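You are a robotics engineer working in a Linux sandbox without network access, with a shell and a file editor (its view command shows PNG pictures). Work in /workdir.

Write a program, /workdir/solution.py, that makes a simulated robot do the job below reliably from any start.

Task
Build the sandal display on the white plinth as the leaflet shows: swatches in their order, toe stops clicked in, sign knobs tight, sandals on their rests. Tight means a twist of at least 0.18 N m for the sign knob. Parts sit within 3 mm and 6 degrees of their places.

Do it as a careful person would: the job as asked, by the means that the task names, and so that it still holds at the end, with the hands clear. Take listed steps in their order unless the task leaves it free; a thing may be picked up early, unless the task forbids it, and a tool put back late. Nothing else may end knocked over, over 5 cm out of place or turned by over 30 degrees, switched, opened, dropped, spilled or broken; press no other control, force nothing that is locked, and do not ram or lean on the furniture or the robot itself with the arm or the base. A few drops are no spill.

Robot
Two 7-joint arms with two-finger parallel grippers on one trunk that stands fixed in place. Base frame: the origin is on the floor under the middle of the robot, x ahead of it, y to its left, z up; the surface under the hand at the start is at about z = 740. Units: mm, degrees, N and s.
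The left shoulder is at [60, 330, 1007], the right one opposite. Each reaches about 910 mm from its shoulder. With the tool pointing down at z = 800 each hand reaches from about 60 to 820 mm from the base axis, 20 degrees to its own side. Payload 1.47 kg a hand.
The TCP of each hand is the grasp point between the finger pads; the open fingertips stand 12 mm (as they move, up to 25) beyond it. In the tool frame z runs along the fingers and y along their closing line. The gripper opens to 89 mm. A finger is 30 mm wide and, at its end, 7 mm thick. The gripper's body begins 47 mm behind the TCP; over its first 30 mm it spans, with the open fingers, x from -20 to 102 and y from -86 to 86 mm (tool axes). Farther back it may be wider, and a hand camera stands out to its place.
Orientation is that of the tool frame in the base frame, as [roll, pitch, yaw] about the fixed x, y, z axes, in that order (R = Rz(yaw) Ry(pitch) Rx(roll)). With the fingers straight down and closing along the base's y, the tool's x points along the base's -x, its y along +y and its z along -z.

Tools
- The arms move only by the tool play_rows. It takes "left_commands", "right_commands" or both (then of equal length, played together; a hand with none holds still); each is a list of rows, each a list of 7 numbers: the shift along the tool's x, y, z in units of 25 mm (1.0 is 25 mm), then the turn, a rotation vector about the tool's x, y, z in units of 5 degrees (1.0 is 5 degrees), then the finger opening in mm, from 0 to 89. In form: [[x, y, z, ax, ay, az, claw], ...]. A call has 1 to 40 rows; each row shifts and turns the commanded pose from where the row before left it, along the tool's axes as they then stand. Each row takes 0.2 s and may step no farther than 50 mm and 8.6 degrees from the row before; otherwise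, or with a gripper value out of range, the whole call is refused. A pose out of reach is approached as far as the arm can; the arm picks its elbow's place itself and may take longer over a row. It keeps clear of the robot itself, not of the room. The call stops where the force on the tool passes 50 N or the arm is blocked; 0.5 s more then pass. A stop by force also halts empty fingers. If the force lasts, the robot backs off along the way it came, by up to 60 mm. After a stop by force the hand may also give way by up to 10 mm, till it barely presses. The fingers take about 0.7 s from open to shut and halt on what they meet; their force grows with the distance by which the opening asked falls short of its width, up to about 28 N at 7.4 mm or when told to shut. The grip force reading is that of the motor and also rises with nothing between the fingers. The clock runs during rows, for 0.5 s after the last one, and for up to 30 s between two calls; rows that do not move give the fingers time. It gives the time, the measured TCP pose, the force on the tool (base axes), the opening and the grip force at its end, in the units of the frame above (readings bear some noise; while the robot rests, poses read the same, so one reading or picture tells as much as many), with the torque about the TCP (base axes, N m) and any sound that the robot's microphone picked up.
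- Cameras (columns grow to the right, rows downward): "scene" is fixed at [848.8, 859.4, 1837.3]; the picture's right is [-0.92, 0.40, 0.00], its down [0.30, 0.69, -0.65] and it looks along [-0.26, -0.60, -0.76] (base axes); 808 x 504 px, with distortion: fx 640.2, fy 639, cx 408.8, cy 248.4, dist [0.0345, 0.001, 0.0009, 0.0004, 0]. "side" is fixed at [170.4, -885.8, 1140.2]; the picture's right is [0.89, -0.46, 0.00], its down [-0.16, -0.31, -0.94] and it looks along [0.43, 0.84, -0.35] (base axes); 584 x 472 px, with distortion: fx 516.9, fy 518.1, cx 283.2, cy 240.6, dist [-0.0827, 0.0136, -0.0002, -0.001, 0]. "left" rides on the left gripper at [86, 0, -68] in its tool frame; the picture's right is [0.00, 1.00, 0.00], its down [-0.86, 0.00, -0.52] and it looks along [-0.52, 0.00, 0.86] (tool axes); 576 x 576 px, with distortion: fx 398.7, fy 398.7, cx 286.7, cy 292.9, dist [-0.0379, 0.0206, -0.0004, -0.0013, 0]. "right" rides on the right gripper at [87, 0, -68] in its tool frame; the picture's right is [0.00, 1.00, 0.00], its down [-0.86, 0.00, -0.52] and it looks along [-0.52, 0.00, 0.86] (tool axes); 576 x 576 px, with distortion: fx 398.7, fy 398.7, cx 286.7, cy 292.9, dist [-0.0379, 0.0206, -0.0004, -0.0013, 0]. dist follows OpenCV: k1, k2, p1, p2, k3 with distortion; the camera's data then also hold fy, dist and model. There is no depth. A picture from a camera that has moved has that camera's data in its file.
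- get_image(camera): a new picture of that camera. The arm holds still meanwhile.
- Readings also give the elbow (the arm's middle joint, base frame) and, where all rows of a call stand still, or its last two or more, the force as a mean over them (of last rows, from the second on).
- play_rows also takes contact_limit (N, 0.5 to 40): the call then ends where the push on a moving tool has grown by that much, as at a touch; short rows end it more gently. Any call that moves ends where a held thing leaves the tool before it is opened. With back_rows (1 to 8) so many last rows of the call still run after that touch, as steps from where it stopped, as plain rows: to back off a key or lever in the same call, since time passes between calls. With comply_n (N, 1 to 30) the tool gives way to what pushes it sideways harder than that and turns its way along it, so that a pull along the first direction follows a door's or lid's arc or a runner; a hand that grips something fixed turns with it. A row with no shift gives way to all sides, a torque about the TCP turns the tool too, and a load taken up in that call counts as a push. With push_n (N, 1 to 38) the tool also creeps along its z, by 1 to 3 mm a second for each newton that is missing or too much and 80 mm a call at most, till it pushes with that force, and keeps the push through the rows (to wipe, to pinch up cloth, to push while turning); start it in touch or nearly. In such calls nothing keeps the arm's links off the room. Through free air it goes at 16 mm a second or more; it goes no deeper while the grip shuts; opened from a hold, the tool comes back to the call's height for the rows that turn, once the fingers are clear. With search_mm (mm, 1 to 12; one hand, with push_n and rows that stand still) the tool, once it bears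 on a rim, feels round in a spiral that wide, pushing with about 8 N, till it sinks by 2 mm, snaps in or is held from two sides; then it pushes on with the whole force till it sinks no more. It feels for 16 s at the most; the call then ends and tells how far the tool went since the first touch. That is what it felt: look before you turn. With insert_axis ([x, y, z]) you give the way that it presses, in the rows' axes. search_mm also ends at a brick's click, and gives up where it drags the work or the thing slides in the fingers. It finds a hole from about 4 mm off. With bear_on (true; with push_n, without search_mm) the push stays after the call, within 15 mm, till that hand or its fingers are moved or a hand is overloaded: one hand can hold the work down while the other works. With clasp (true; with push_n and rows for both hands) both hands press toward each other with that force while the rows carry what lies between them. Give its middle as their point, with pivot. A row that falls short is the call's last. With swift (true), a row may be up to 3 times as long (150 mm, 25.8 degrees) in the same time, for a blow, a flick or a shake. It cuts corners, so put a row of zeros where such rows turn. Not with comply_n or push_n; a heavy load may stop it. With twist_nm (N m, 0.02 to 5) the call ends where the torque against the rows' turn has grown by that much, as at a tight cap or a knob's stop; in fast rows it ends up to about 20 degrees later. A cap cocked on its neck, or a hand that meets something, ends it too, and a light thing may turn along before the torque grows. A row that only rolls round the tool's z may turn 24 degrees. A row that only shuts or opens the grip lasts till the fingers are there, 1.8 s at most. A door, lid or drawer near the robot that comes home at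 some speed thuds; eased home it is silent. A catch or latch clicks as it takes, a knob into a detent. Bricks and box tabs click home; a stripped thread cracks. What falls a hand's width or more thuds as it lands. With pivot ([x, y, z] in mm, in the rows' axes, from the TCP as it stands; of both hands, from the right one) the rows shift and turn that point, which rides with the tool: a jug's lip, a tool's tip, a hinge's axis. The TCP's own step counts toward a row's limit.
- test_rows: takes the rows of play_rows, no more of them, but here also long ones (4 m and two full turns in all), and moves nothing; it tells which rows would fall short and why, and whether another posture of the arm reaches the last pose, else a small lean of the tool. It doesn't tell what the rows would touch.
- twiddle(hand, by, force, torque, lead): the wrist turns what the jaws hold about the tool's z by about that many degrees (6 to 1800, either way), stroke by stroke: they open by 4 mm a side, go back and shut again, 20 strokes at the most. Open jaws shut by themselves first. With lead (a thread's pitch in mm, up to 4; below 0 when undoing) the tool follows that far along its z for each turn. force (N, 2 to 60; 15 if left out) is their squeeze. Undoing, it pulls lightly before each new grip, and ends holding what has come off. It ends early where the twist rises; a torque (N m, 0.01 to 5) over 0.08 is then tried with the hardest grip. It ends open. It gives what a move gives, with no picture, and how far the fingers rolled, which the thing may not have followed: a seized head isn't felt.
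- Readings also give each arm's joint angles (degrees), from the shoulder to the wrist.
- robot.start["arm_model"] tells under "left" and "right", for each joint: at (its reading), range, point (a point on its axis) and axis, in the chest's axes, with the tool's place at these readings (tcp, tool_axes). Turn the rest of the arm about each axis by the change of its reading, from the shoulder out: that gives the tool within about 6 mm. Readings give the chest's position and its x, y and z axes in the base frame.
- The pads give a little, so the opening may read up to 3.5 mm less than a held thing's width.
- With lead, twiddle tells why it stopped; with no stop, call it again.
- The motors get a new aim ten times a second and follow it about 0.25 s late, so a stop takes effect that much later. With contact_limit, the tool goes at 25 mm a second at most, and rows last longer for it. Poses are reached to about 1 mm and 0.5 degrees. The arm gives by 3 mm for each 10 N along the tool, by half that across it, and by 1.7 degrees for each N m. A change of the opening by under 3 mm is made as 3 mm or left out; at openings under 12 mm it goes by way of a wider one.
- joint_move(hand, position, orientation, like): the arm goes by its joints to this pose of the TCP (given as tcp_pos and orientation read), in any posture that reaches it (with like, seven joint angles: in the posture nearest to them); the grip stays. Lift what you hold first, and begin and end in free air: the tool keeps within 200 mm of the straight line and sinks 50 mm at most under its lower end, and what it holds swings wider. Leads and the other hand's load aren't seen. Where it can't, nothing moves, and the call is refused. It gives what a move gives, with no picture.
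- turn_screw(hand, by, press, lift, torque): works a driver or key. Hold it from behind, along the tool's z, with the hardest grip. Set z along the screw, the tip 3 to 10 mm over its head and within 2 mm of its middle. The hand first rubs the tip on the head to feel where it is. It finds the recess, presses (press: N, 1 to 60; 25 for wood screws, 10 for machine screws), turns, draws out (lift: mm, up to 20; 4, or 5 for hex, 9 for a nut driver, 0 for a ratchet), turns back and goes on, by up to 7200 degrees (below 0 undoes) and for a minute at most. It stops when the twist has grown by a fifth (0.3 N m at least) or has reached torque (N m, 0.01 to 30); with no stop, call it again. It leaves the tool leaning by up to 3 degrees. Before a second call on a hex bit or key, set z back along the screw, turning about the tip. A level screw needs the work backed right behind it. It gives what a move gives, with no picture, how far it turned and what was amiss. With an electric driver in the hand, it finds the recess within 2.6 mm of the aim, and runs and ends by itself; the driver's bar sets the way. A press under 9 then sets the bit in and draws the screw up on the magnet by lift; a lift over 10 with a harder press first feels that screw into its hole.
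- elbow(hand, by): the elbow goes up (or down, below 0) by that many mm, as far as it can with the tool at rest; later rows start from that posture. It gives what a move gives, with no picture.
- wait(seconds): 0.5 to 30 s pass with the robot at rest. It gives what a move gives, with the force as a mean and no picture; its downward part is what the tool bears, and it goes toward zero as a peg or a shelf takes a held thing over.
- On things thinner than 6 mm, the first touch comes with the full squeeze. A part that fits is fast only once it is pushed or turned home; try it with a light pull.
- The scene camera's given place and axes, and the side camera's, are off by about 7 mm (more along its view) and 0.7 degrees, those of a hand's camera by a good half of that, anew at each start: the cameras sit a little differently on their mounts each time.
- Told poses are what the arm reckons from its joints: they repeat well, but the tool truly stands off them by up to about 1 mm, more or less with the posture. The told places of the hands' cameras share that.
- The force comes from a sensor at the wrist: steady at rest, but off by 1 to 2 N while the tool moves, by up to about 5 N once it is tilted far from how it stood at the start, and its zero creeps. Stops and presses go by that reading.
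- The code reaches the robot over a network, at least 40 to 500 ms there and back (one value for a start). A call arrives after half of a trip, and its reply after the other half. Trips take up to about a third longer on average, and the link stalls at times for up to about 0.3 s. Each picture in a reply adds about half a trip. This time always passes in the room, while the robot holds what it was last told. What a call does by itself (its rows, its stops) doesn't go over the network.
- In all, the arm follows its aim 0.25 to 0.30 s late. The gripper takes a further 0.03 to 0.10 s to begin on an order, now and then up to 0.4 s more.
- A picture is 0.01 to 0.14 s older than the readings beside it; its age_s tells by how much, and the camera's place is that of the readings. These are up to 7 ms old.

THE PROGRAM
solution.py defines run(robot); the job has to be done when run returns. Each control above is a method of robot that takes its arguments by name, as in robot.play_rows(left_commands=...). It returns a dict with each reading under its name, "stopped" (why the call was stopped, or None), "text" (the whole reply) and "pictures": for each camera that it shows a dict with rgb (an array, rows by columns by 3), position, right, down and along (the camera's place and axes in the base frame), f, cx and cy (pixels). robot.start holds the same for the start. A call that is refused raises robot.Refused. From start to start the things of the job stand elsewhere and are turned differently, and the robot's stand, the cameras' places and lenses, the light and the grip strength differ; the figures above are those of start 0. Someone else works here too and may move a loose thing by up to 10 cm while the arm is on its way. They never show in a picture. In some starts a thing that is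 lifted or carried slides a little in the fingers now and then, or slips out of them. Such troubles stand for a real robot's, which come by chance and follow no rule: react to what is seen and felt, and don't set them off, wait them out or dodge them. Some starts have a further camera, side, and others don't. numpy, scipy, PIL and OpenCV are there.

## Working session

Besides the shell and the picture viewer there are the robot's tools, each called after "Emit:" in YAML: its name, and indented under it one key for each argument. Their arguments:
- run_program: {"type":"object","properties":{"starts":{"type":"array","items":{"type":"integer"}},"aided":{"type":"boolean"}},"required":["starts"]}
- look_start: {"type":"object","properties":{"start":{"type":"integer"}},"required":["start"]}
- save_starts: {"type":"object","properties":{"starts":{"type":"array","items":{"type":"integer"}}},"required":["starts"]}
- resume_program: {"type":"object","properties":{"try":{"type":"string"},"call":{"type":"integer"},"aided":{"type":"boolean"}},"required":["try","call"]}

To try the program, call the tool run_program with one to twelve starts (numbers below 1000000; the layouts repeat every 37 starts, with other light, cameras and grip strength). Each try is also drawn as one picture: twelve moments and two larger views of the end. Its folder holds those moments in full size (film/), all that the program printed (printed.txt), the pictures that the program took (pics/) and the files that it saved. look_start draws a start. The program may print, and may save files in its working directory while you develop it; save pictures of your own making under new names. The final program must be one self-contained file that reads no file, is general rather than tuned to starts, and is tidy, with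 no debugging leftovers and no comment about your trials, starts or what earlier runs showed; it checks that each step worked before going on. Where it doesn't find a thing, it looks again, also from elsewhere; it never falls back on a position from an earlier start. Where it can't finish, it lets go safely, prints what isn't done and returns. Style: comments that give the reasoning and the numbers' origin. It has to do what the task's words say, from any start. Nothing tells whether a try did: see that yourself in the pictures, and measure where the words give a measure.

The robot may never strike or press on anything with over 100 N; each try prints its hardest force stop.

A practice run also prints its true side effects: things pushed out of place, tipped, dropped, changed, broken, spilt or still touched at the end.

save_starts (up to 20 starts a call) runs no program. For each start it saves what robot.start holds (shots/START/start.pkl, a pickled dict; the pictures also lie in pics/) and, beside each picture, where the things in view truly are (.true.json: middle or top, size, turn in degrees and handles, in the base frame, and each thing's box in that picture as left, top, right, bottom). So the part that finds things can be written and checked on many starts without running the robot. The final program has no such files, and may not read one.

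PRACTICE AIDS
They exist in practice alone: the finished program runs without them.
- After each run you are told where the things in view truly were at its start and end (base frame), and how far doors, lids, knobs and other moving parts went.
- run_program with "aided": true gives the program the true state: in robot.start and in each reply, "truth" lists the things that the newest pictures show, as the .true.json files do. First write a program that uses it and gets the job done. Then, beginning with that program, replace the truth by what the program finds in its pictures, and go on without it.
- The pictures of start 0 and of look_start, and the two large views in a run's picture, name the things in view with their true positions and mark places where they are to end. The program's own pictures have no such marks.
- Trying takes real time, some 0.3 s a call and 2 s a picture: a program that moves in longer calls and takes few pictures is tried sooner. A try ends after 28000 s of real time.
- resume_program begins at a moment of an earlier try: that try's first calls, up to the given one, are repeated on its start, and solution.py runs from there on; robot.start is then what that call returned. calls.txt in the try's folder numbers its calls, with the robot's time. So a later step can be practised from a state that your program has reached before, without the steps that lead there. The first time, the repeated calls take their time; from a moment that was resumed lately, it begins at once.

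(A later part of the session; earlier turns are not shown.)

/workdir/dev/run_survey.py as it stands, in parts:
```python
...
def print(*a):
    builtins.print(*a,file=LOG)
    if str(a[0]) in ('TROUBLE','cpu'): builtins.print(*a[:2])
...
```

View /workdir/v/s.png

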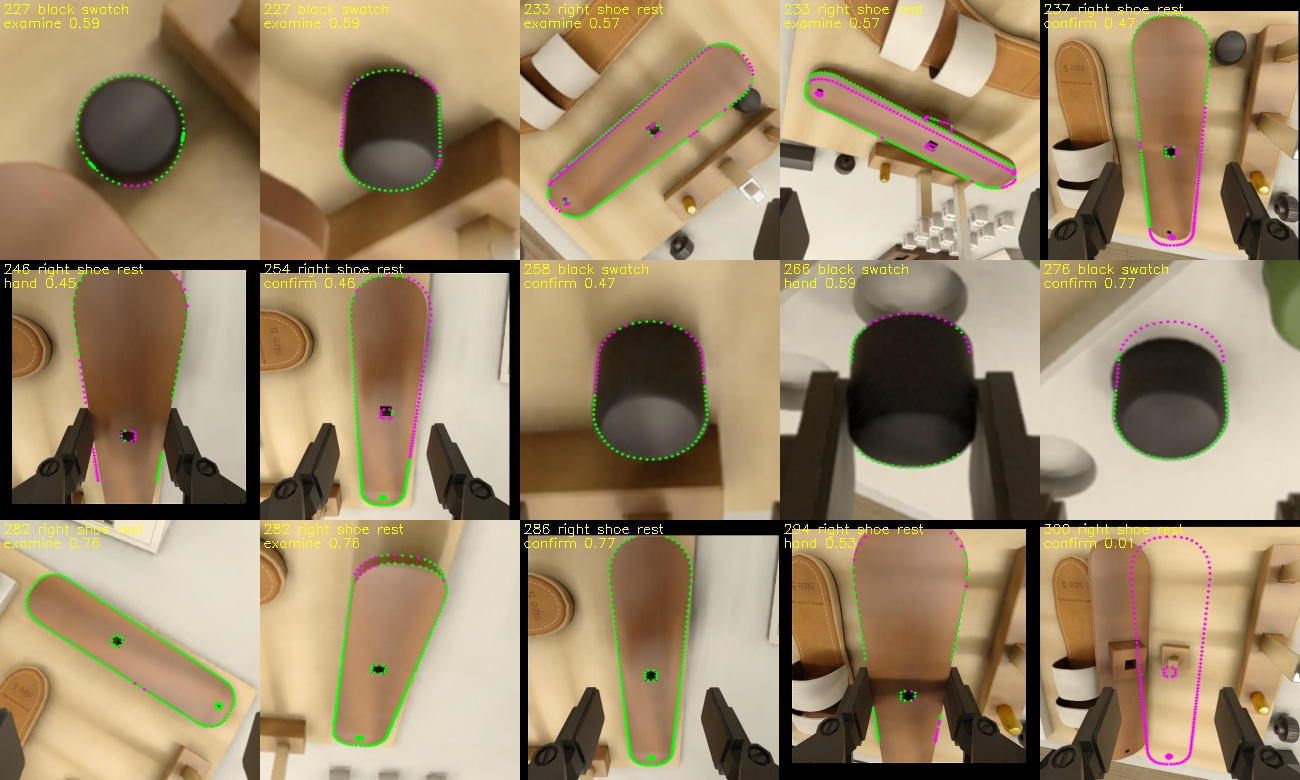

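```bash
cd /workdir && cat src/h_bench.py
```

```text
# ----------------------------------------------------------------------------------------------
# The bench: what is known to stand where, and how to look at it.
# ----------------------------------------------------------------------------------------------

TABLE_HEIGHT = 740.0                   # as the task states it
WHOLE_TABLE = ((-210, 345), (-600, 500))


class Bench:
    def __init__(self, robot):
        self.link = Link(robot)
        self.arms = self.left, self.right = [Arm(self.link, name, self.surroundings) for name in ('left', 'right')]
        self.plinth, self.fixtures = plinth_shape(), fixture_boxes()
        self.kit = None
        self.parts = []
        self.dice = np.random.default_rng(0)
        # Till they are seen, the leaflet may be anywhere behind the board, and the parts anywhere on it.
        self.leaflet = box((0, 250), (-280, 390), (-20, 330), pose((220, 0, -20), spin(Y * 30)))
        self.unseen = np.vstack([box((-220, 300), (-500, 500), (-40, 50)),
                                 box((-60, 100), (380, 440), (0, 195)), box((-60, 100), (-440, -380), (0, 195))])

    def other(self, arm):
        return self.right if arm is self.left else self.left

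    def nearer(self, point):
        """The arm for a place; the one that is already at work keeps it if the place is near the middle."""
        return min(self.arms, key=lambda arm: np.linalg.norm(point - arm.shoulder) + 60 * self.parked(arm))

    def things(self, without=()):
        """Boxes of all that stands on the table."""
        boxes = [moved(self.fixtures, self.kit)]
        boxes += [part.boxes() for part in self.parts if part.pose is not None and part not in without]
        return np.vstack(boxes)

    def surroundings(self, without=()):
        if self.kit is None:
            return box((200, 1500), (-1500, 1500), (0, TABLE_HEIGHT + 215))
        # Other people's things begin 80 mm beyond the board's right edge: small cubes, then taller ones.
        zones = np.vstack([self.leaflet, self.unseen, box((105, 290), (-700, -517), (-40, 3)),
                           box((-300, 600), (-1200, -700), (-40, 200))])
        boxes = [self.things(without), moved(zones, self.kit)]
        # A fallen part may stand in a seat again, or lean on something near the place of its fall.
        for part in self.parts:
            boxes += [moved(part.shape.boxes, T) for T in part.seats]
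            if part.seats and part.pose is None:
                half, foot = 0.6 * part.shape.size.max(), (*part.lost_at[:2], self.kit[2, 3])
                boxes.append(box((-half, half), (-half, half), (-40, half), pose(foot)))
        return np.vstack(boxes)

    def obstacles(self, arm, without=()):
        return np.vstack([self.surroundings(without), grown(self.other(arm).own_boxes(), 10)])

    def way_to(self, arm, T, opening=None, tries=0):
        start, obstacles, hand = arm.stance(), self.obstacles(arm), arm.hand()
        for goal in arm.stances(T):
            ends = start, goal, hand, hand if opening is None else hand_boxes(opening), obstacles
            way = arm.route(*ends) or arm.detour(*ends, tries)
            if way and arm.reaches(way):
                return way
        return None

    def go(self, arm, T, opening=None):
        way = self.way_to(arm, T, opening, 1000)
        if not way:
            self.unwind(arm)
            way = self.way_to(arm, T, opening, 2000)
        if not way:
            raise Trouble(f'the {arm.name} arm finds no free way')
        arm.follow(way, opening)

    def unwind(self, arm):
        """To an easy posture, high over the arm's own side, from which most ways are open."""
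        here, way = arm.stance(), None
        for out, up in ((430, 60), (380, 130), (480, 0)):
            place = arm.shoulder + out * unit((here.p - arm.shoulder) * (1, 1, 0)) + Z * up
            heading = arm.bearing(place) + np.clip(here.heading - arm.bearing(here.p), -90, 90)
            way = way or self.way_to(arm, pose(place, tool_axes(heading)), tries=600)
        if way:
            arm.follow(way)
        if not way or arm.twisted():
            arm.untwist(self.obstacles(arm))

    def berth_of(self, arm):
        """Out to its own side and high up, where the other arm has the whole plinth."""
        return arm.shoulder + (250, arm.side * 260, 90)

    def parked(self, arm):
        return np.linalg.norm(arm.tool()[:3, 3] - self.berth_of(arm)) < 30

    def park(self, arm):
        place = self.berth_of(arm)
        for _ in range(3):
            here = arm.stance()
            roll = np.clip(here.heading - arm.bearing(here.p), -120, 120)
            for turn in (roll, 0, -roll):
                way = not self.parked(arm) and self.way_to(arm, pose(place, tool_axes(arm.bearing(place) + turn)))
                if way:
                    arm.follow(way)
            if self.parked(arm):
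                if arm.twisted():
                    arm.untwist(self.obstacles(arm))
                return
            self.unwind(arm)
        raise Trouble(f'the {arm.name} arm finds no way aside')

    def use(self, arm):
        """Give an arm the whole table, unless a part is being passed from hand to hand."""
        if not self.other(arm).part:
            self.park(self.other(arm))
            if arm.twisted() and not arm.part:
                self.park(arm)
        return arm

    def discounted(self, views, without=()):
        """The views, made to pass over the edges of all that is known."""
        things = [(part.shape, part.pose) for part in self.parts if part.pose is not None and part not in without]
        known = [moved(boxes, self.kit) for boxes in (self.fixtures[1:], TABLE_TOP, self.leaflet)]
        return [view.discounted(things, *known) for view in views]

    def snap(self, arm):
        view = arm.view()
        view.others = self.other(arm).own_boxes()
        keep(view, arm, self)  #DEV
        return view

    def look(self, arm, points, distance, prefer=None, without=(), leans=(-20, 0, 20, 40)):
        """A picture of some points from about that distance.

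        prefer(sight, tools) gives further costs, in seconds, for the lines of sight on offer."""
        points = np.atleast_2d(points)
        middle = (points.min(0) + points.max(0)) / 2
        rolls, leans, scales = np.reshape(np.meshgrid(np.arange(-165, 166, 22), leans, (1, 1.25, 1.6, 2)), (3, -1))
        axes = tool_axes(arm.bearing(middle) + rolls, leans)
        sight = axes @ CAMERA[:3, 2]
        tools = pose(middle - sight * (distance * scales)[:, None] - axes @ CAMERA[:3, 3], axes)
        gaps, strain = arm.room(tools, hand_boxes(WIDE_OPEN), self.obstacles(arm))
        cost = 4 * strain + 12 * (scales - 1) + np.where(gaps < 13, np.inf, 0)
        cost += prefer(sight, tools) if prefer else 0
        here, things = arm.stance(), self.other(arm).own_boxes()
        if self.kit is not None:
            things = np.vstack([things, grown(self.things(without), -1)])
        for k in np.nonzero(np.isfinite(cost))[0]:
            eye = apply(tools[k], CAMERA[:3, 3])
            cost[k] += 25 * np.mean(ray_lengths(eye, points - eye, things) < 1)
            cost[k] += 0.6 * here.seconds_to(Stance.near(tools[k], arm.bearing(middle) + rolls[k]))
        for attempt in range(16):
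            k = cost.argmin()
            way = np.isfinite(cost[k]) and self.way_to(arm, tools[k], WIDE_OPEN)
            if way:
                arm.follow(way, WIDE_OPEN)
                return self.snap(arm)
            cost += 6 * (np.linalg.norm(spin_of(axes[k].T @ axes), axis=1) < 30)
            cost[k] = np.inf
            if attempt == 7:
                self.unwind(arm)
        raise Trouble(f'the {arm.name} arm finds no place to look from')

    def find_kit(self):
        """Find the plinth, learn from it how the hands' cameras truly sit, and survey the board."""
        height = TABLE_HEIGHT - TABLE_Z
        first = [View(self.link.robot.start['pictures'][arm.name], arm.told(), arm.width(), arm.seat)
                 for arm in self.arms]
        kit = find_plinth(self.plinth, first, height)
        for arm, x in ((self.left, 500), (self.right, 500), (self.left, 650), (self.right, 400)):
            if kit is None:
                first.append(self.look(self.use(arm), (x, 60 * arm.side, height), 480, leans=(10, 25, 40)))
                kit = find_plinth(self.plinth, first[::-1], height)
        if kit is None:
            raise Trouble('the plinth was not found')
        self.kit, views, touches = kit, [], []
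        for arm in self.arms:
            self.use(arm)
            rolls = np.array([-140, -70, 0, 70, 140])
            if arm.stance().heading > arm.bearing(kit[:3, 3]):
                rolls = rolls[::-1]
            own = [self.look_at_plinth(arm, (0, 0, 0), 330, *turn) for turn in zip(rolls, (10, 45, -5, 40, 15))]
            arm.seat.white = white_of(own, self.kit)
            self.kit, found = calibrate(self.plinth, self.kit, own, self.fixtures, False)
            if np.median(found) < 0.4:
                raise Trouble(f'the {arm.name} camera does not show the plinth well enough')
            touches.append(self.touch_plinth(arm))
            # Pictures from as close as at work tell a camera's shift from its turn.
            own += [self.look_at_plinth(arm, (x, 110 * arm.side, 0), 190, roll, 10)
                    for x, roll in ((110, 60), (-100, -60))]
            views += self.survey(arm) + own
        self.kit[2, 3] = np.mean(touches)
        for arm, touch in zip(self.arms, touches):
            arm.seat.offset[2] = self.kit[2, 3] - touch
        for view in views:
            view.update()
        # The survey sees the plinth from far aside, which tells its turn from that of the cameras.
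        for _ in range(2):
            self.kit = calibrate(self.plinth, self.kit, views, self.fixtures, True)[0]
        log('kit', self.kit[:3, 3], round(yaw_of(self.kit), 2), touches, [arm.seat.offset for arm in self.arms])  #DEV
        return views

    def look_at_plinth(self, arm, spot, distance, roll, lean):
        point = apply(self.kit, spot)
        wanted = tool_axes(arm.bearing(point) + roll, lean)
        return self.look(arm, point, distance, leans=(-5, 10, 25, 45), prefer=lambda sight, tools: (
            np.linalg.norm(spin_of(wanted.T @ tools[:, :3, :3]), axis=1)))

    def touch_plinth(self, arm):
        """The height of the plinth's top as this arm reckons it, by a light touch of the fingertips."""
        spot, opening = apply(self.kit, (-70, 0, 0)), 40.0
        here = arm.stance()
        heading = arm.bearing(spot) + np.clip(here.heading - arm.bearing(here.p), -120, 120)
        self.go(arm, pose(spot + Z * 110, tool_axes(heading)), opening)
        arm.straight_to(pose(spot + Z * (fingertip(opening) + 10), tool_axes(heading)))
        if not arm.shift(Z * -22, mm=1.5, contact_limit=3)['stopped']:
            raise Trouble('the plinth is not where it was seen')
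        height = arm.told()[2, 3] - fingertip(arm.width())
        arm.shift(Z * 100)
        return height

    def survey(self, arm):
        """Four pictures of the arm's half of the board, each slanted another way."""
        views = []
        for x, y, slant in ((-130, 370, (0.15, -0.1)), (-40, 330, (-0.3, 0.35)),
                            (70, 340, (0.35, 0.3)), (170, 330, (0, -0.1))):
            wanted = unit((slant[0], slant[1] * arm.side, -1))
            views.append(self.look(arm, apply(self.kit, (x, y * arm.side, BOARD_Z)), 400, leans=(0, 15, 30, 45),
                                   prefer=lambda sight, tools: 0.4 * angle(sight, wanted)))
        return views

    def read_leaflet(self):
        """Find where the leaflet stands, and read the swatches' order, far to near, from its plan."""
        shape, views = leaflet_shape(), []

        def facing(sight, tools):
            return 0.5 * angle(sight, (0.8, 0, -0.6))

        for arm, y in ((self.right, 0), (self.left, 60), (self.right, -80)):
            views.append(self.look(self.use(arm), apply(self.kit, (300, y, 70)), 400, facing, leans=(-40, -25, -10)))
            # Its long lines tell distance and turn wherever it stands sideways; that is scanned next.
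            starts = [self.kit @ pose((x, 0, TABLE_Z + 3), spin(Z * yaw))
                      for x in range(205, 311, 15) for yaw in range(-12, 13, 4)]
            T = best_fit(shape, starts, views, (), ON_SURFACE, (12, 7, 3))[0]
            starts = [T @ pose(Y * aside) for aside in range(-240, 241, 6)]
            T = best_fit(shape, starts, views, (), ON_SURFACE, (5, 3))[0]
            T, share, _ = fit(shape, T, views, (), (9, 9, 2, 1, 2, 5), (6, 4, 3, 2, 2))
            log('leaflet', (inverse(self.kit) @ T)[:3, 3], yaw_of(T), share)  #DEV
            if share > 0.5:
                self.leaflet = grown(moved(shape.boxes, inverse(self.kit) @ T), 5)
                view = self.look(arm, apply(T, on_leaflet(0.77, 0.15)), 200, facing, leans=(-40, -25, -10, 5))
                order = swatch_order(view, fit(shape, T, [view], (), (2, 2, 1, 0.3, 0.3, 0.3), (6, 4, 3, 2, 2))[0])
                if order:
                    return order
        raise Trouble('the leaflet could not be read')

    def spot(self, parts, views):
        """Give those of the parts a pose that the views show at a place not taken by another."""
        offers, things = [], self.things()
        for shape in {part.shape for part in parts}:
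            alike = [part for part in parts if part.shape is shape]
            count = 8 if alike[0].colour == 'black' else 2 + len(alike)
            seen = sightings(alike[0], views, self.kit, things, WHOLE_TABLE, count)
            offers += [(share, T, shape) for share, T in seen]
        for share, T, shape in sorted(offers, key=lambda offer: -offer[0]):
            waiting = [part for part in parts if part.shape is shape and part.pose is None]
            if waiting and share > 0.3 and self.vacant(shape, T):
                waiting[0].pose, waiting[0].sure = T, False
                log('spot', waiting[0].name, share, self.where(waiting[0]))  #DEV

    def where(self, part):  #DEV
        return apply(inverse(self.kit), part.middle()).round(1), round(part.tilt(), 1), round(yaw_of(part.pose), 1), truth_error(part)  #DEV

    def vacant(self, shape, T):
        others = [part.boxes() for part in self.parts if part.pose is not None]
        return not others or clearance(grown(moved(shape.boxes, T), -5)[None], np.vstack(others))[0] > 0

    def searches(self, part):
        """Ever wider searches, as pictures and the area to scan: round the place of loss, then the whole table."""
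        if part.lost_at is not None:
            x, y, _ = apply(inverse(self.kit), part.lost_at)
            point, views = apply(self.kit, (x, y, BOARD_Z)), []
            for distance in (380, 300):
                for _ in range(3):
                    views.append(self.look(self.use(self.nearer(point)), point, distance, from_new_side(views, 40),
                                           leans=(-15, 0, 15, 30, 45)))
                yield views, ((x - 240, x + 240), (y - 240, y + 240))
        for arm in sorted(self.arms, key=self.parked):
            for y in (330, 90):
                views = []
                for x in (-110, 190, -50, 130, 40):
                    views.append(self.look(self.use(arm), apply(self.kit, (x, y * arm.side, BOARD_Z)), 400,
                                           from_new_side(views, 35), leans=(-15, 0, 15, 30, 45)))
                yield views, (WHOLE_TABLE[0], (y * arm.side - 260, y * arm.side + 260))

    def confirm(self, part, view, doubt=STANDING, more=0.0):
        """Whether a picture shows the part about where it is thought to be; if so, refine its pose.

        One picture tells little along its line of sight, so the part's height is mostly kept."""
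        T, share, length = fit(part.shape, part.pose, [view], self.things([part]), doubt, (12, 8, 5, 3, 2, 2))
        log('confirm', part.name, share, length, (T - part.pose)[:3, 3], spin_of(T[:3, :3] @ part.pose[:3, :3].T))  #DEV
        show(part, T, view, self, 'confirm %.2f' % share)  #DEV
        if share < part.proof + more or length < 60:
            return False
        part.pose = T
        return True

    def close_look(self, part, views):
        arm = self.use(self.nearer(part.middle()))
        views.append(self.look(arm, *framing(part.shape, part.pose), from_new_side(views, 45), [part]))

    def examine(self, part):
        """Close pictures from several sides tell the part's pose, and that it is this part.

        The dark parts are told apart here: a place that shows another one is handed over to it."""
        views, x, y = [], *apply(inverse(self.kit), part.middle())[:2]
        reach = 45 + part.shape.size.max() / 2
        area = ((x - reach, x + reach), (y - reach, y + reach))
        dark = [other for other in self.parts if other.colour == part.colour == 'black']
        rivals = {other.shape: other for other in dark if not other.sure}
        self.close_look(part, views)
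        for _ in range(4):
            self.close_look(part, views)
            near = [other for other in dark
                    if other.pose is not None and np.linalg.norm(other.middle() - part.middle()) < 20]
            things = self.things(near + [part])
            if not part.colour and part.tilt() > 10:           # or the edge of a rack might pass for it
                views = self.discounted(views, [part])
            T, share, length = fit(part.shape, part.pose, views, things, (8, 8, 3, 6, 6, 8))
            offers = [(share * min(1.0, length / 200) + 0.02, T, part)]
            if part.colour and (share < 0.5 or not part.sure):
                for kind in {**rivals, part.shape: part}.values():
                    offers += [(share, T, kind) for share, T in sightings(kind, views, self.kit, things, area, 2)
                               if kind.covers(T, part.middle())]
            share, T, kind = max(offers, key=lambda offer: offer[0])
            log('examine', part.name, [(k.name, round(s, 2), round(angle(P[:3, 2], Z))) for s, P, k in offers])  #DEV
            for view in views[-2:]: show(kind, T, view, self, 'examine %.2f' % share)  #DEV
            if share < kind.proof:
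                if len(views) < 3:
                    continue
                return False
            if kind is not part:
                self.hand_over(kind.shape, T)
                return False
            if part.sure or not part.doubles:
                break
            poses = [T] + [T @ double for double in part.doubles]
            # Parts come upright unless they have toppled, so that pose needs less proof.
            scores = [part.evidence(P, views, things) + 25 * (P[2, 2] > 0.8) for P in poses]
            part.pose = T = fit(part.shape, poses[np.argmax(scores)], views, things, reaches=(4, 3, 2, 2))[0]
            log('doubles', np.round(scores))  #DEV
            if np.diff(np.sort(scores))[-1] > 22:
                break
        # Pictures tell heights least well: a part that seems to reach just into the floor stands on it.
        x, y, z = apply(inverse(self.kit) @ T, part.shape.vertices).T
        under = (floor_height(x, y) - z).max()
        part.pose, part.sure, part.seats = levelled(shifted(T, Z * under * (0 < under < 2.5)), part), True, []
        log('located', part.name, self.where(part))  #DEV
        return True

    def hand_over(self, shape, T):
        """One of the parts of this shape that has not been seen from close by is at T."""
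        unsure = [part for part in self.parts if part.shape is shape and not part.sure]
        if unsure:
            part = min(unsure, key=lambda p: 0 if p.pose is None else np.linalg.norm((p.pose - T)[:3, 3]))
            part.pose = T

    def locate(self, part):
        """Make sure where a part is: by a close look where it is thought to be, or else by a search."""
        if part.pose is not None:
            if self.examine(part):
                return
            part.lose(part.middle(), [part.pose] * bool(part.tilt() < 10 and not part.stands))
        self.check_plinth()                    # a search has to know which edges are accounted for
        for views, area in self.searches(part):
            things, count = self.things(), 6 if part.colour == 'black' else 3
            offers = sightings(part, self.discounted(views), self.kit, things, area, count, fallen=True)
            offers += [fit(part.shape, seat, views, things, 2 * STANDING)[1::-1] for seat in part.seats]
            offers.sort(key=lambda offer: -offer[0])
            log('search', part.name, [(round(share, 2), apply(inverse(self.kit) @ T, part.shape.middle).round()) for share, T in offers[:4]])  #DEV
            tried = []
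            for share, T in offers:
                point = apply(T, part.shape.middle)
                new = all(np.linalg.norm(point - other) > part.shape.size.max() / 2 for other in tried)
                if new and len(tried) < 3 and share > 0.27 and self.vacant(part.shape, T):
                    tried.append(point)
                    part.pose = T
                    if self.examine(part):
                        return
                    part.pose = None
        raise Lost(f'the {part.name} was not found')

    def check_plinth(self):
        """The board is loose. If it has been pushed, all that stands on it has gone along."""
        views, arm = [], self.use(min(self.arms, key=self.parked))
        for _ in range(2):
            views.append(self.look(arm, self.kit[:3, 3], 380, from_new_side(views, 40), leans=(0, 15, 30, 45)))
        things = self.things()[FLOORS:]
        starts = [self.kit] + [T for T in [find_plinth(self.plinth, views, self.kit[2, 3])] if T is not None]
        T, share, _ = best_fit(self.plinth, starts, views, things, ON_SURFACE, (16, 10, 5, 3, 2, 2))
        motion = T @ inverse(self.kit)
        log('plinth', round(share, 2), (T - self.kit)[:3, 3], round(yaw_of(motion), 2))  #DEV
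        if share > max(0.3, 0.08 + fit(self.plinth, self.kit, views, things, (0.1,) * 6, (2,))[1]) and (
                np.linalg.norm((T - self.kit)[:3, 3]) > 1.5 or abs(yaw_of(motion)) > 0.5):
            for part in self.parts:
                if part.pose is not None and floor_height(*apply(inverse(self.kit), part.middle())[:2]) > TABLE_Z:
                    part.pose = motion @ part.pose
                part.seats = [motion @ seat for seat in part.seats]
            self.leaflet = moved(self.leaflet, inverse(T) @ self.kit)
            self.kit[:] = T                    # in place, so that every Place on the plinth goes along


def swatch_order(view, leaflet):
    """The colours of the five dots in the leaflet's plan, or None if they are not clear.

    Only the dots' differences from their mean count, so cast, exposure and blur drop out."""
    dots = apply(leaflet, on_leaflet(0.7225, np.linspace(0.1937, 0.0567, 5)))
    seen, known = (np.log(rgb + 6) - np.log(rgb + 6).mean(0) for rgb in (
        view.sample(view.picture(), view.project(dots)[None])[0], np.array(list(PRINTED.values()), float)))
    order = linear_sum_assignment(-seen @ known.T)[1]
    likeness = np.corrcoef(seen.ravel(), known[order].ravel())[0, 1]
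    log('order', order, likeness)  #DEV
    return [list(PRINTED)[k] for k in order] if likeness > 0.85 and view.shows(dots).all() else None


def framing(shape, T):
    """Points spread over a part, and the distance from which it fits well into a picture."""
    return apply(T, shape.middle + np.vstack([np.eye(3), -np.eye(3)]) * shape.size * 0.3), 150 + 0.65 * shape.size.max()


def from_new_side(views, degrees):
    """A preference for lines of sight that are steep, yet that far from all earlier ones."""
    def prefer(sight, tools):
        short = sum(np.maximum(degrees - angle(sight, view.camera[:3, 2]), 0) for view in views)
        return 0.4 * short + 0.08 * np.maximum(angle(sight, -Z) - (35 if views else 0), 0)
    return prefer


def levelled(T, part):
    """A round part that lies or leans, turned about its own axis so that its y is level."""
    if part.turns < 24 or angle(T[:3, 2], Z) < 4:
        return T
    return T @ pose(R=spin(Z * np.degrees(np.arctan2(T[2, 1], T[2, 0]))))
```

```bash
cd /workdir && for f in runs/0[34]*/log.txt; do grep -H "located .* shoe rest" $f | sed -E 's/runs\/([^/]*)\/log.txt: */\1 /' ; done | python -c "
import sys,re
n=0
for l in sys.stdin:
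    m=re.search(r'err \[(.*?)\] tilt (\d+)/(\d+)',l)
    if not m: continue
    n+=1
    e=[float(x) for x in m.group(1).split()]
    if abs(int(m.group(2))-int(m.group(3)))>2 or max(map(abs,e))>2.2: print(l.strip()[:200])
print(n)
"; cat src/f_parts.py
```

```text
032_start283 438  706 located right shoe rest (array([-33.7, -49.3, 101.5]), 25.6, 180.0, '{err [-10.5   0.7  -3.4] tilt 26/5 yaw 180/180}')
045_start353 233  413 located right shoe rest (array([ -30.8, -326.8,   19.5]), 10.0, 2.1, '{err [ 1.8 -1.7  3.1] tilt 10/3 yaw 2/-180}')
14

# ----------------------------------------------------------------------------------------------
# The parts: how each can lie, how it can be gripped, and how it is found.
# ----------------------------------------------------------------------------------------------


class Grip:
    """A tool pose in a part's frame, the width between the pads, and a cost in seconds.

    A rough grip does not hold the part square, so it serves only to fetch it, as it lies, to a better place."""

    def __init__(self, tool, width, cost, rough=False):
        self.tool, self.width, self.cost, self.rough = tool, width, cost, rough


def grips(width, patch, tips, angles, frame=np.eye(4), cost=0.0):
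    """Grips that close along a frame's y on a patch, given by its half width along x and its range along z.

    tips are the x and the z that the middle of the fingertips' edge may have. At angle 0 the
    fingers come down the frame's z. Only what lies 2 mm inside the pads' rim counts as held."""
    x, z = np.meshgrid(np.linspace(-patch[0], patch[0], 9), np.linspace(*patch[1], 25))
    points, out = np.c_[x.ravel(), np.zeros(x.size), z.ravel()], []
    for turn, x, z in itertools.product(angles, *tips):
        axes = tool_axes(0, turn)
        across, _, along = ((points - (x, 0, z)) @ axes).T
        share = np.mean((np.abs(across) < 13) & (along < -2) & (along > -36))
        if share > 0.11:
            tool = frame @ pose((x, 0, z) - fingertip(width) * axes[:, 2], axes)
            out.append(Grip(tool, width, cost + 0.08 * abs(turn) + 0.15 * abs(x) + 3 * max(0.45 / share - 1, 0) ** 2))
    return out


def both_ways(width, patch, tips, angles, frame, cost=0.0):
    """The same grips with the camera on either side."""
    return [grip for turn in (0, 180)
            for grip in grips(width, patch, tips, angles, frame @ pose(R=spin(Z * turn)), cost)]


def clear_grips(holds, shape):
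    """Those of some equally wide grips to which the hand can come without running into the part itself."""
    tools, hand = np.array([grip.tool for grip in holds]), hand_boxes(holds[0].width + 6)
    gaps = np.min([clearance(moved(hand, backed(tools, mm)), shape.boxes) for mm in (0, 20)], axis=0)
    return [grip for grip, gap in zip(holds, gaps) if gap > 0.5]


def flipped(shape, turn):
    """The motion that turns a part about the middle of its main box."""
    return turned(np.eye(4), spin(turn), shape.boxes[0, 0])


class Part:
    def __init__(self, name, shape, colour, holds, lies, turns=1, doubles=(), proof=0.38):
        """lies are the turns that lay it down from upright. It is alike in so many turns about
        its z (24 stands for a round part), and nearly alike when turned into one of its doubles.
        It counts as seen where the pictures bear out the share proof of its edges."""
        self.name, self.shape, self.colour, self.turns, self.proof = name, shape, colour, turns, proof
        holds = [grip for width in {grip.width for grip in holds}
                 for grip in clear_grips([grip for grip in holds if grip.width == width], shape)]
        self.grips, self.rough_grips = ([grip for grip in holds if grip.rough == rough] for rough in (False, True))
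        self.lies = [spin(turn) for turn in lies]
        self.doubles = [flipped(shape, turn) for turn in doubles]
        self.stands = shape.size.max() < 60 and shape.size.min() > 17      # by itself, on a flat top
        self.straight = shape.boxes[0, 1].max() > 25                       # has long, straight edges
        self.play = (1.5, 1.5, 0.1, 0.1, 0.1, 1)       # how far it may be shifted and turned in its seat
        self.pose = None
        self.sure = False                      # whether it has been seen there from close by
        self.missed = 0                        # how often the last look before a grip has not shown it
        self.lost_at = None                    # where to begin a search
        self.seats = []                        # poses that it may have slid back into when it fell

    def boxes(self):
        return moved(self.shape.boxes, self.pose)

    def middle(self):
        return apply(self.pose, self.shape.middle)

    def alike(self):
        return pose(R=spin(np.arange(self.turns)[:, None] * Z * 360 / self.turns))

    def miss(self, target):
        """How far it is from a pose: mm at its middle, and degrees."""
        off = np.linalg.norm(self.middle() - apply(target, self.shape.middle))
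        if self.turns == 24:
            return off, angle(self.pose[:3, 2], target[:3, 2])
        return off, np.linalg.norm(spin_of((inverse(self.pose) @ target @ self.alike())[:, :3, :3]), axis=1).min()

    def covers(self, T, point):
        """Whether at that pose it covers a point, or nearly; a long part does so even if it has slid far lengthwise."""
        beyond = np.abs(apply(inverse(T), point) - self.shape.middle) - np.maximum(self.shape.size / 2 - 14, 0)
        return np.linalg.norm(np.maximum(beyond, 0)) < 30

    def tilt(self):
        return angle(self.pose[:3, 2], Z)

    def lose(self, at, seats=()):
        self.pose, self.sure, self.lost_at, self.seats = None, False, at, list(seats)

    def evidence(self, T, views, obstacles):
        """Pixels of edge that speak for a pose, less those that are missing.

        Each view is fitted by itself, so that the cameras' own small errors do not count."""
        total = 0.0
        for view in views:
            own = fit(self.shape, T, [view], obstacles, (2, 2, 2, 4, 4, 4), (4, 3, 2, 2))[0]
            match = Match(self.shape, own, view, grown(obstacles, -0.8), 2)
            total += match.support(width=0.7) - 0.35 * match.length.sum()
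            if self.name == 'sign':
                total += 500 * lettering(own, view, obstacles)
        return total


def lettering(T, view, obstacles):
    """Correlation of the sign's face with the ink of its words, which both faces bear alike.

    The digits tell how much ink the line of words has in each of 80 columns, 2.5 mm apart."""
    ink = np.array(list('16545627844326645652002863237524736857620155563773353666459636664694496443795862'), float)
    face = np.sign(apply(inverse(T), view.eye)[0])
    y, z = np.meshgrid(np.linspace(-98.75, 98.75, len(ink)) * face, np.arange(20, 37, 2))
    points = apply(T, np.stack([np.full(y.shape, 7 * face), y, z], -1))
    shown = view.shows(points[4], obstacles)
    if shown.sum() < 40 or abs(unit(view.eye - points[4, 40]) @ T[:3, 0]) < 0.3:
        return 0.0
    return np.corrcoef(view.sample(view.picture(), view.project(points))[..., 0].mean(0)[shown], ink[shown])[0, 1]


UP, OVER = (0, 0, 0), (0, 180, 0)
ACROSS = pose(R=spin(Z * 90))
SLANTS = (0, 10, -10, 20, -20, 30, -30, 38, -38, 45, -45, 55, -55)
ALL_ROUND = SLANTS + (180,) + tuple(way * turn for turn in (5, 15, 70, 90, 102, 112, 125, 135, 145) for way in (1, -1))
OFF_CENTRE = (0, 6, -6, 10.5, -10.5)


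def rolled(diameter, top):
    """Rough grips for a round part so close to a pole that the hand must lean past it sideways.

    The lower fingertip meets its side 8 mm up, clear of the floor, and the other pad its upper rim."""
    holds = []
    for roll, lean, x in itertools.product((10, -10, 15, -15, 20, -20), (0, 5, -5, 10, -10, 20, -20), OFF_CENTRE):
        axes = tool_axes(0, lean, roll)
        lower = axes[:, 1] * -np.sign(axes[2, 1])
        width = diameter * abs(lower[1]) - (top - 8) * lower[2]
        tips = (x, np.sign(lower[1]) * diameter / 2, 8) - lower * width / 2
        holds.append(Grip(pose(tips - fingertip(width) * axes[:, 2], axes), round(2 * width) / 2,
                          10 + 0.3 * abs(roll) + 0.15 * abs(x), rough=True))
    return holds


def askew(shape, leans):
    """Rough grips for a round part that lies close to something: the pads take it at any angle to its axis."""
    radius, holds = shape.size[0] / 2, []
    for turn, lean in itertools.product((20, -20, 40, -40, 65, -65, 90), leans):
        frame = pose(shape.middle, spin(Y * -90) @ spin(Z * turn))
        width = np.ceil(np.ptp(apply(inverse(frame), shape.vertices)[:, 1]) + 0.5)
        tips = (0, 7, -7), np.add((2, 4.5), 15 * abs(np.sin(np.radians(lean))) - radius)
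        holds += both_ways(width, (6, (-radius / 2, radius / 2)), tips, (lean,), frame, 12)
    return [Grip(grip.tool, grip.width, grip.cost, rough=True) for grip in holds]


def swatch(colour):
    shape, side = swatch_shape(colour), (0, (1.3, 19.5))
    holds = grips(26, side, (OFF_CENTRE, (6, 10, 12.7, 14.5)), ALL_ROUND)
    holds += rolled(26, 19.5) + askew(shape, (0, 20, -20, 38, -38))
    return Part(f'{colour} swatch', shape, colour, holds, [UP, (0, 27, 0), (0, 90, 0)], 24, [OVER])


def holder():
    patch, tips = (12, (0, 26)), (OFF_CENTRE, (6, 10.5, 13, 17))
    holds = grips(24, patch, tips, ALL_ROUND, ACROSS) + grips(50, patch, tips, ALL_ROUND, cost=1.5)
    holds += [grip for turn in (0, 180) for grip in both_ways(
        26, (13, (-12, 12)), ((0,), (-8, -3)), SLANTS[:9], pose((0, 0, 13), spin(Z * turn) @ spin(Y * 90)) @ ACROSS, 6)]
    return Part('ticket holder', holder_shape(), 'black', holds, [UP, (0, 90, 0), (90, 0, 0)], 2,
                [(0, 90, 0), (0, 180, 0), (0, 270, 0)])


def ticket():
    holds = both_ways(2, (13, (28, 42)), ((0,), (26,)), SLANTS[:7], ACROSS)
    return Part('ticket', ticket_shape(), 'yellow', holds, [(0, 90, 0)])


def from_the_floor(width, patch, heights, angles):
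    """Grips for a bar that lies on its side: the fingertips' lower corner stops 2 mm short of the floor."""
    return [grip for turn, side in itertools.product(angles, (1, -1)) for grip in grips(
        width, patch, ((side * (width / 2 - 2 - 15 * abs(np.cos(np.radians(turn)))),), heights), (side * turn,))]


def crosswise(width, heights):
    return [grip for z in heights for grip in from_the_floor(width, (width / 2, (z - 10, z + 10)), (z,), (90, 78, 102))]


def post(name, height):
    patch = (8, (height - 20, height))
    holds = grips(16, patch, ((0, 5, -5), (height - 20, height - 14)), SLANTS)
    holds += from_the_floor(16, patch, (height - 20, height - 14), (45, 55, 65, 72))
    holds += crosswise(16, (5, height / 2, height - 5))
    return Part(name, post_shape(height), None, holds, [(0, 90, 0)], 4, [OVER])


def rest(name):
    """It is taken across its plate; on its side by the plate's faces, and on its back by the boss."""
    holds = [grip for x, cost in ((7, 0), (-20, 2), (30, 2), (-55, 8), (62, 8)) for grip in both_ways(
        54, (13, (-8, 0)), ((0,), (-11,)), SLANTS[:9], pose((x, 0, rest_top(x))), cost)]
    for x, roll in itertools.product((-80, -40, 40, 75), (90, -90)):
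        frame = pose((x, 0, rest_top(x) - 4), spin(Y * -REST_SLOPE) @ spin(X * roll))
        holds += both_ways(8, (13, (10, 27)), ((0,), (6,)), SLANTS[:7], frame, 12)
    for frame in (pose(R=spin(OVER)), pose(R=spin(OVER)) @ ACROSS):
        holds += both_ways(31, (13, (-14, 0)), ((0,), (-12,)), SLANTS[:7], frame, 12)
    part = Part(name, rest_shape(), 'brown', holds, [(0, -1, 0), (0, 20, 0), (90, 0, 0), (-90, 0, 0), (0, 189, 0)])
    # End for end about the middle of its plate, only its holes tell the difference.
    part.doubles = [turned(np.eye(4), spin(spin(Y * -REST_SLOPE) @ Z * 180), (-20, 0, rest_top(-20)))]
    return part


def stop(name):
    side = (0, (0, 20))
    holds = grips(12.7, side, ((0, 3, -3, 6, -6), (7, 11, 13)), SLANTS) + askew(stop_shape(), (0,))
    holds += from_the_floor(12.7, side, (0, 2, 4, 6, 9, 14, 17), (38, 45, 55, 65, 78, 90))
    return Part(name, stop_shape(), 'brass', holds, [(0, 90, 0)], 24, [OVER], proof=0.46)


def pole(name):
    holds = [grip for z, cost in ((110, 0), (85, 2), (60, 6)) for grip in grips(
        12, (6, (z, z + 20)), ((0, 3, -3, 6, -6), (z,)), SLANTS[5:] + (65, -65), cost=cost)]
    holds += [grip for z in (110, 85) for grip in from_the_floor(12, (6, (z + 4, z + 20)), (z,), (45, 55, 65))]
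    return Part(name, pole_shape(), None, holds + crosswise(12, (10, 40, 70, 100, 124)), [(0, 90, 0)], 4, [OVER])


def sign():
    """It is taken by its faces, or by its long edges where it lies flat."""
    holds = []
    for y in (0, 25, -25, 50, -50, 75, -75):
        holds += grips(14, (13, (34, 56)), ((0,), (32, 38, 44)), SLANTS + (50, -50, 62, -62), pose((0, y, 0)) @ ACROSS,
                       (y / 30) ** 2)
        holds += both_ways(56, (13, (-7, 7)), ((0,), (-4, 0)), SLANTS[:9], pose((0, y, 28), spin(Y * 90)) @ ACROSS,
                           15 + (y / 30) ** 2)
    return Part('sign', sign_shape(), 'teal', holds, [UP, (0, 90, 0)], 2, [OVER])


def knob(name):
    holds = grips(27, (0, (6, 18)), (OFF_CENTRE, (5, 8, 11, 13)), ALL_ROUND)
    holds += rolled(27, 18) + askew(knob_shape(), (0, 20, -20, 38, -38))
    return Part(name, knob_shape(), 'black', holds, [UP, (0, 45, 0), (0, 90, 0), OVER], 24, [OVER], proof=0.45)


def sandal(name, side):
    holds = both_ways(51, (13, (0, 14)), ((0,), (3, 7)), SLANTS[:9], sandal_waist(side))
    return Part(name, sandal_shape(side), 'tan', holds, [UP])


def guesses(part, views, kit, area, count, heights):
    """Resting poses, at these heights over the table, whose footprints cover the part's colour in the views."""
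    cell = 3.0
    x, y = np.meshgrid(np.arange(*area[0], cell), np.arange(*area[1], cell), indexing='ij')
    floor, found = floor_height(x, y), []
    compact = part.shape.size.max() < 60
    for lie, height in itertools.product(part.lies, heights):
        body = (corners(part.shape.boxes).reshape(-1, 3) - part.shape.middle) @ lie.T
        points = apply(kit, np.stack([x, y, floor + height - body[:, 2].min()], -1))
        votes, seen = np.zeros(x.shape, np.float32), np.full(x.shape, 0.3, np.float32)
        for view in views:
            shown = view.shows(points.reshape(-1, 3)).reshape(x.shape)
            votes += view.sample(view.colour(part.colour), view.project(points)) * shown
            seen += shown
        votes /= seen
        for yaw in range(0, 360 // part.turns if abs(lie[2, 2]) > 0.999 else 360, 45 if compact else 10):
            reach = int(np.linalg.norm(body[:, :2], axis=1).max() / cell) + 5
            outline = (body @ spin(Z * yaw).T)[:, 1::-1] / cell + reach
            inside = np.zeros((2 * reach + 1,) * 2, np.uint8)
            cv2.fillConvexPoly(inside, cv2.convexHull(outline.round().astype(np.int32)), 1)
            around = cv2.dilate(inside, np.ones((7, 7))) - inside
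            kernel = inside / inside.sum() - 0.6 * around / around.sum()
            score = cv2.filter2D(votes, -1, kernel, borderType=cv2.BORDER_CONSTANT)
            for _ in range(count):
                i, j = np.unravel_index(score.argmax(), score.shape)
                at_middle = pose(points[i, j], kit[:3, :3] @ spin(Z * yaw) @ lie)
                found.append((score[i, j], at_middle @ pose(-part.shape.middle)))
                score[np.hypot(x - x[i, j], y - y[i, j]) < 28] = 0
    found.sort(key=lambda entry: -entry[0])
    return [T for score, T in found[:(250 if compact else 14) * count] if score > max(0.1, 0.35 * found[0][0])]


def straight_edges(views, colour, shortest, longest):
    """The two ends of each straight edge in space that at least three of the views agree on."""
    finder, rays, found = cv2.createLineSegmentDetector(), [], [np.zeros((0, 2, 3))]
    for view in views:
        images = [view.rgb[..., 0], view.rgb[..., 2]] + ([view.colour(colour) * 90] if colour else [])
        ends = [finder.detect(image.astype(np.uint8))[0] for image in images]
        ends = np.vstack([lines for lines in ends if lines is not None]).reshape(-1, 2, 2)
        ends = ends[(np.linalg.norm(ends[:, 0] - ends[:, 1], axis=1) > 18)
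                    & (view.sample(view.news, np.linspace(ends[:, 0], ends[:, 1], 9)).mean(0) > 0.5)]
        rays.append(view.rays(ends).reshape(-1, 2, 3))

    def overlap(ends, view, segments):
        """How much of each edge and each segment coincide along the segment, as the view has them."""
        toward = unit(ends - view.eye) - segments[:, None, 0]
        along = segments[:, 1] - segments[:, 0]
        shares = (toward * along[:, None]).sum(-1) / (along ** 2).sum(1)[:, None]
        low, high = shares.min(-1), shares.max(-1)
        return (np.minimum(high, 1) - np.maximum(low, 0)) / (np.maximum(high, 1) - np.minimum(low, 0))

    planes = [unit(np.cross(ends[:, 0], ends[:, 1])) for ends in rays]
    for a, b in itertools.combinations(range(len(views)), 2):
        depth = ((views[b].eye - views[a].eye) @ planes[b].T)[:, None] / np.einsum('nek,mk->nme', rays[a], planes[b])
        ends = views[a].eye + depth[..., None] * rays[a][:, None]
        length = np.linalg.norm(ends[..., 0, :] - ends[..., 1, :], axis=-1)
        ends = ends[(length > shortest) & (length < longest) & (depth.min(-1) > 60) & (depth.max(-1) < 800)
                    & (np.abs(planes[a] @ planes[b].T) < 0.99) & (overlap(ends, views[b], rays[b]) > 0.45)]
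        agreed = np.zeros(len(ends), bool)
        for c in set(range(len(views))) - {a, b}:
            off = np.abs(unit(ends - views[c].eye) @ planes[c].T).max(1) * views[c].focal[0]
            agreed |= ((off < 6) & (overlap(ends[:, None], views[c], rays[c]) > 0.25)).any(1)
        found.append(ends[agreed])
    return np.vstack(found)


def poses_on_edges(part, views, kit, area):
    """Poses, however tilted, that lay a long edge of the part's main box on a straight edge in the views."""
    middle, half, *axes = part.shape.boxes[0]
    frame = pose(middle, np.roll(axes, 2 - half.argmax(), axis=0).T)           # its z runs along the long edges
    across, length = np.roll(half, 2 - half.argmax())[:2], 2 * half.max()
    edges = straight_edges(views, part.colour, 0.35 * length, 1.15 * length)
    x, y, z = apply(inverse(kit), edges.mean(1)).T
    edges = edges[(x > area[0][0]) & (x < area[0][1]) & (y > area[1][0]) & (y < area[1][1]) & (z < 200)]
    along = np.vstack([edges[:, 1] - edges[:, 0], edges[:, 0] - edges[:, 1]])
    level = unit(np.cross(Z, along) + 1e-6 * Y)
    lines = pose(np.tile(edges.mean(1), (2, 1)), np.stack([np.cross(level, unit(along)), level, unit(along)], -1))
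    spare = np.maximum(length - np.linalg.norm(along, axis=1), 0)[:, None] / 2 * Z
    return np.concatenate([lines @ pose(R=spin(Z * roll)) @ pose((*(across * corner), 0) + end * spare) @ inverse(frame)
                           for roll in range(0, 360 // part.turns, 30) for end in (1, -1)
                           for corner in itertools.product((1, -1), repeat=2)])


def poses_on_end(kit, area):
    """A bar that drops foot first may stay standing anywhere."""
    x, y, yaw = np.mgrid[area[0][0]:area[0][1]:4, area[1][0]:area[1][1]:4, 0:90:30].reshape(3, -1)
    return kit @ pose(np.c_[x, y, floor_height(x, y)], spin(yaw[:, None] * Z))


def likeliest(part, poses, views, obstacles):
    """Of many poses, a few distinct ones whose edges run most like the pictures' edges there."""
    shape, score = part.shape, np.zeros(len(poses))
    points, steps = (values[shape.sharp][::max(1, shape.sharp.sum() // 70)] for values in (shape.points, shape.steps))
    for view in views:
        blue = np.log(view.picture()[..., 2] + 20)
        gx, gy = cv2.Sobel(blue, -1, 1, 0), cv2.Sobel(blue, -1, 0, 1)
        # Directions at twice their angle, so that an edge counts alike whichever side is the brighter.
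        grain = np.dstack([gy * gy - gx * gx, -2 * gx * gy]) / (np.hypot(gx, gy) + 0.3)[..., None] ** 2
        grain = cv2.GaussianBlur(grain, (0, 0), 2) * (view.news * view.open)[..., None]
        grain[[0, -1]] = grain[:, [0, -1]] = 0
        for at in range(0, len(poses), 3000):
            some = poses[at:at + 3000]
            here, ahead, inner = (view.project(p @ np.swapaxes(some[:, :3, :3], 1, 2) + some[:, None, :3, 3])
                                  for p in (points, points + steps, 0.7 * points + 0.3 * shape.middle))
            u, v = np.moveaxis(unit(ahead - here), -1, 0)
            score[at:at + 3000] += (view.sample(grain, here) * np.dstack([u * u - v * v, 2 * u * v])).sum(2).mean(1)
            if part.colour:
                score[at:at + 3000] += 0.5 * view.sample(view.colour(part.colour), inner).mean(1)
    poses, kept = poses[np.argsort(-score)[:6000]], []
    poses = poses[clearance(moved(grown(shape.boxes, -4), poses), obstacles, 1) > 0]
    while len(poses) and len(kept) < 45:
        kept.append(poses[0])
        apart = (poses - poses[0])[:, :3] @ np.c_[shape.vertices, np.ones(len(shape.vertices))].T
        poses = poses[np.abs(apart).max((1, 2)) > 7]
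    return kept


def sightings(part, views, kit, obstacles, area, count, fallen=False):
    """Distinct places where the part may be, as (share of its edges found, pose), the best first.

    A fallen part may lean on anything; that search needs discounted views."""
    def fitted(T, reaches):
        point = apply(T, part.shape.middle)
        near = sorted((view for view in views if view.shows(point[None])[0]),
                      key=lambda view: np.linalg.norm(view.eye - point))[:4]
        if not near:
            return 0.0, T
        scale = max(1.0, 350 / np.linalg.norm(near[0].eye - point))
        T, share, length = fit(part.shape, T, near, obstacles, ANY_POSE if fallen else (20, 20, 3, 12, 12, 20),
                               (scale * reaches[0],) + reaches)
        # Little of an outline proves little, and nothing stands in the table or hangs in the air.
        low = apply(inverse(kit) @ T, part.shape.vertices)
        over = (low[:, 2] - floor_height(low[:, 0], low[:, 1])).min()
        share *= min(1.0, length / 200) * ramp(over, -12, -3) * (1.0 if fallen else ramp(over, 45, 25))
        if fallen:
            share *= ramp(clearance(moved(part.shape.boxes, T)[None], obstacles)[0], 14, 6)
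            share *= ramp(np.mean([view.shows(apply(T, part.shape.points)).mean() for view in near]), 0.3, 0.7)
        return share, T

    def distinct(entries, each):
        kept = []
        for share, T in sorted(entries, key=lambda entry: -entry[0]):
            point = apply(T, part.shape.middle)
            there = sum(np.linalg.norm(apply(other, part.shape.middle) - point) < 15 for _, other in kept)
            if share > 0.15 and there < each:
                kept.append((share, T))
        return kept

    poses = guesses(part, views, kit, area, count, (0, 18, 36) if fallen else (0,)) if part.colour else []
    if fallen and part.straight:
        poses += likeliest(part, poses_on_edges(part, views, kit, area), views, obstacles)
        if not part.colour:
            poses += likeliest(part, poses_on_end(kit, area), views, obstacles)[:15]
    rough = distinct([fitted(T, (7, 3)) for T in poses], 4)
    # It may also stand tilted, with one side on the board's edge.
    tilted = [shifted(turned(T, spin(tilt), apply(T, part.shape.middle)), 4 * Z)
              for _, T in rough[:4 * count] for tilt in ring(18, 0, count=4)]
    rough = distinct(rough + [fitted(T, (7, 3)) for T in tilted], 4)
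    return distinct([fitted(T, (3, 2, 2)) for _, T in rough[:6 * count]], 1)
```

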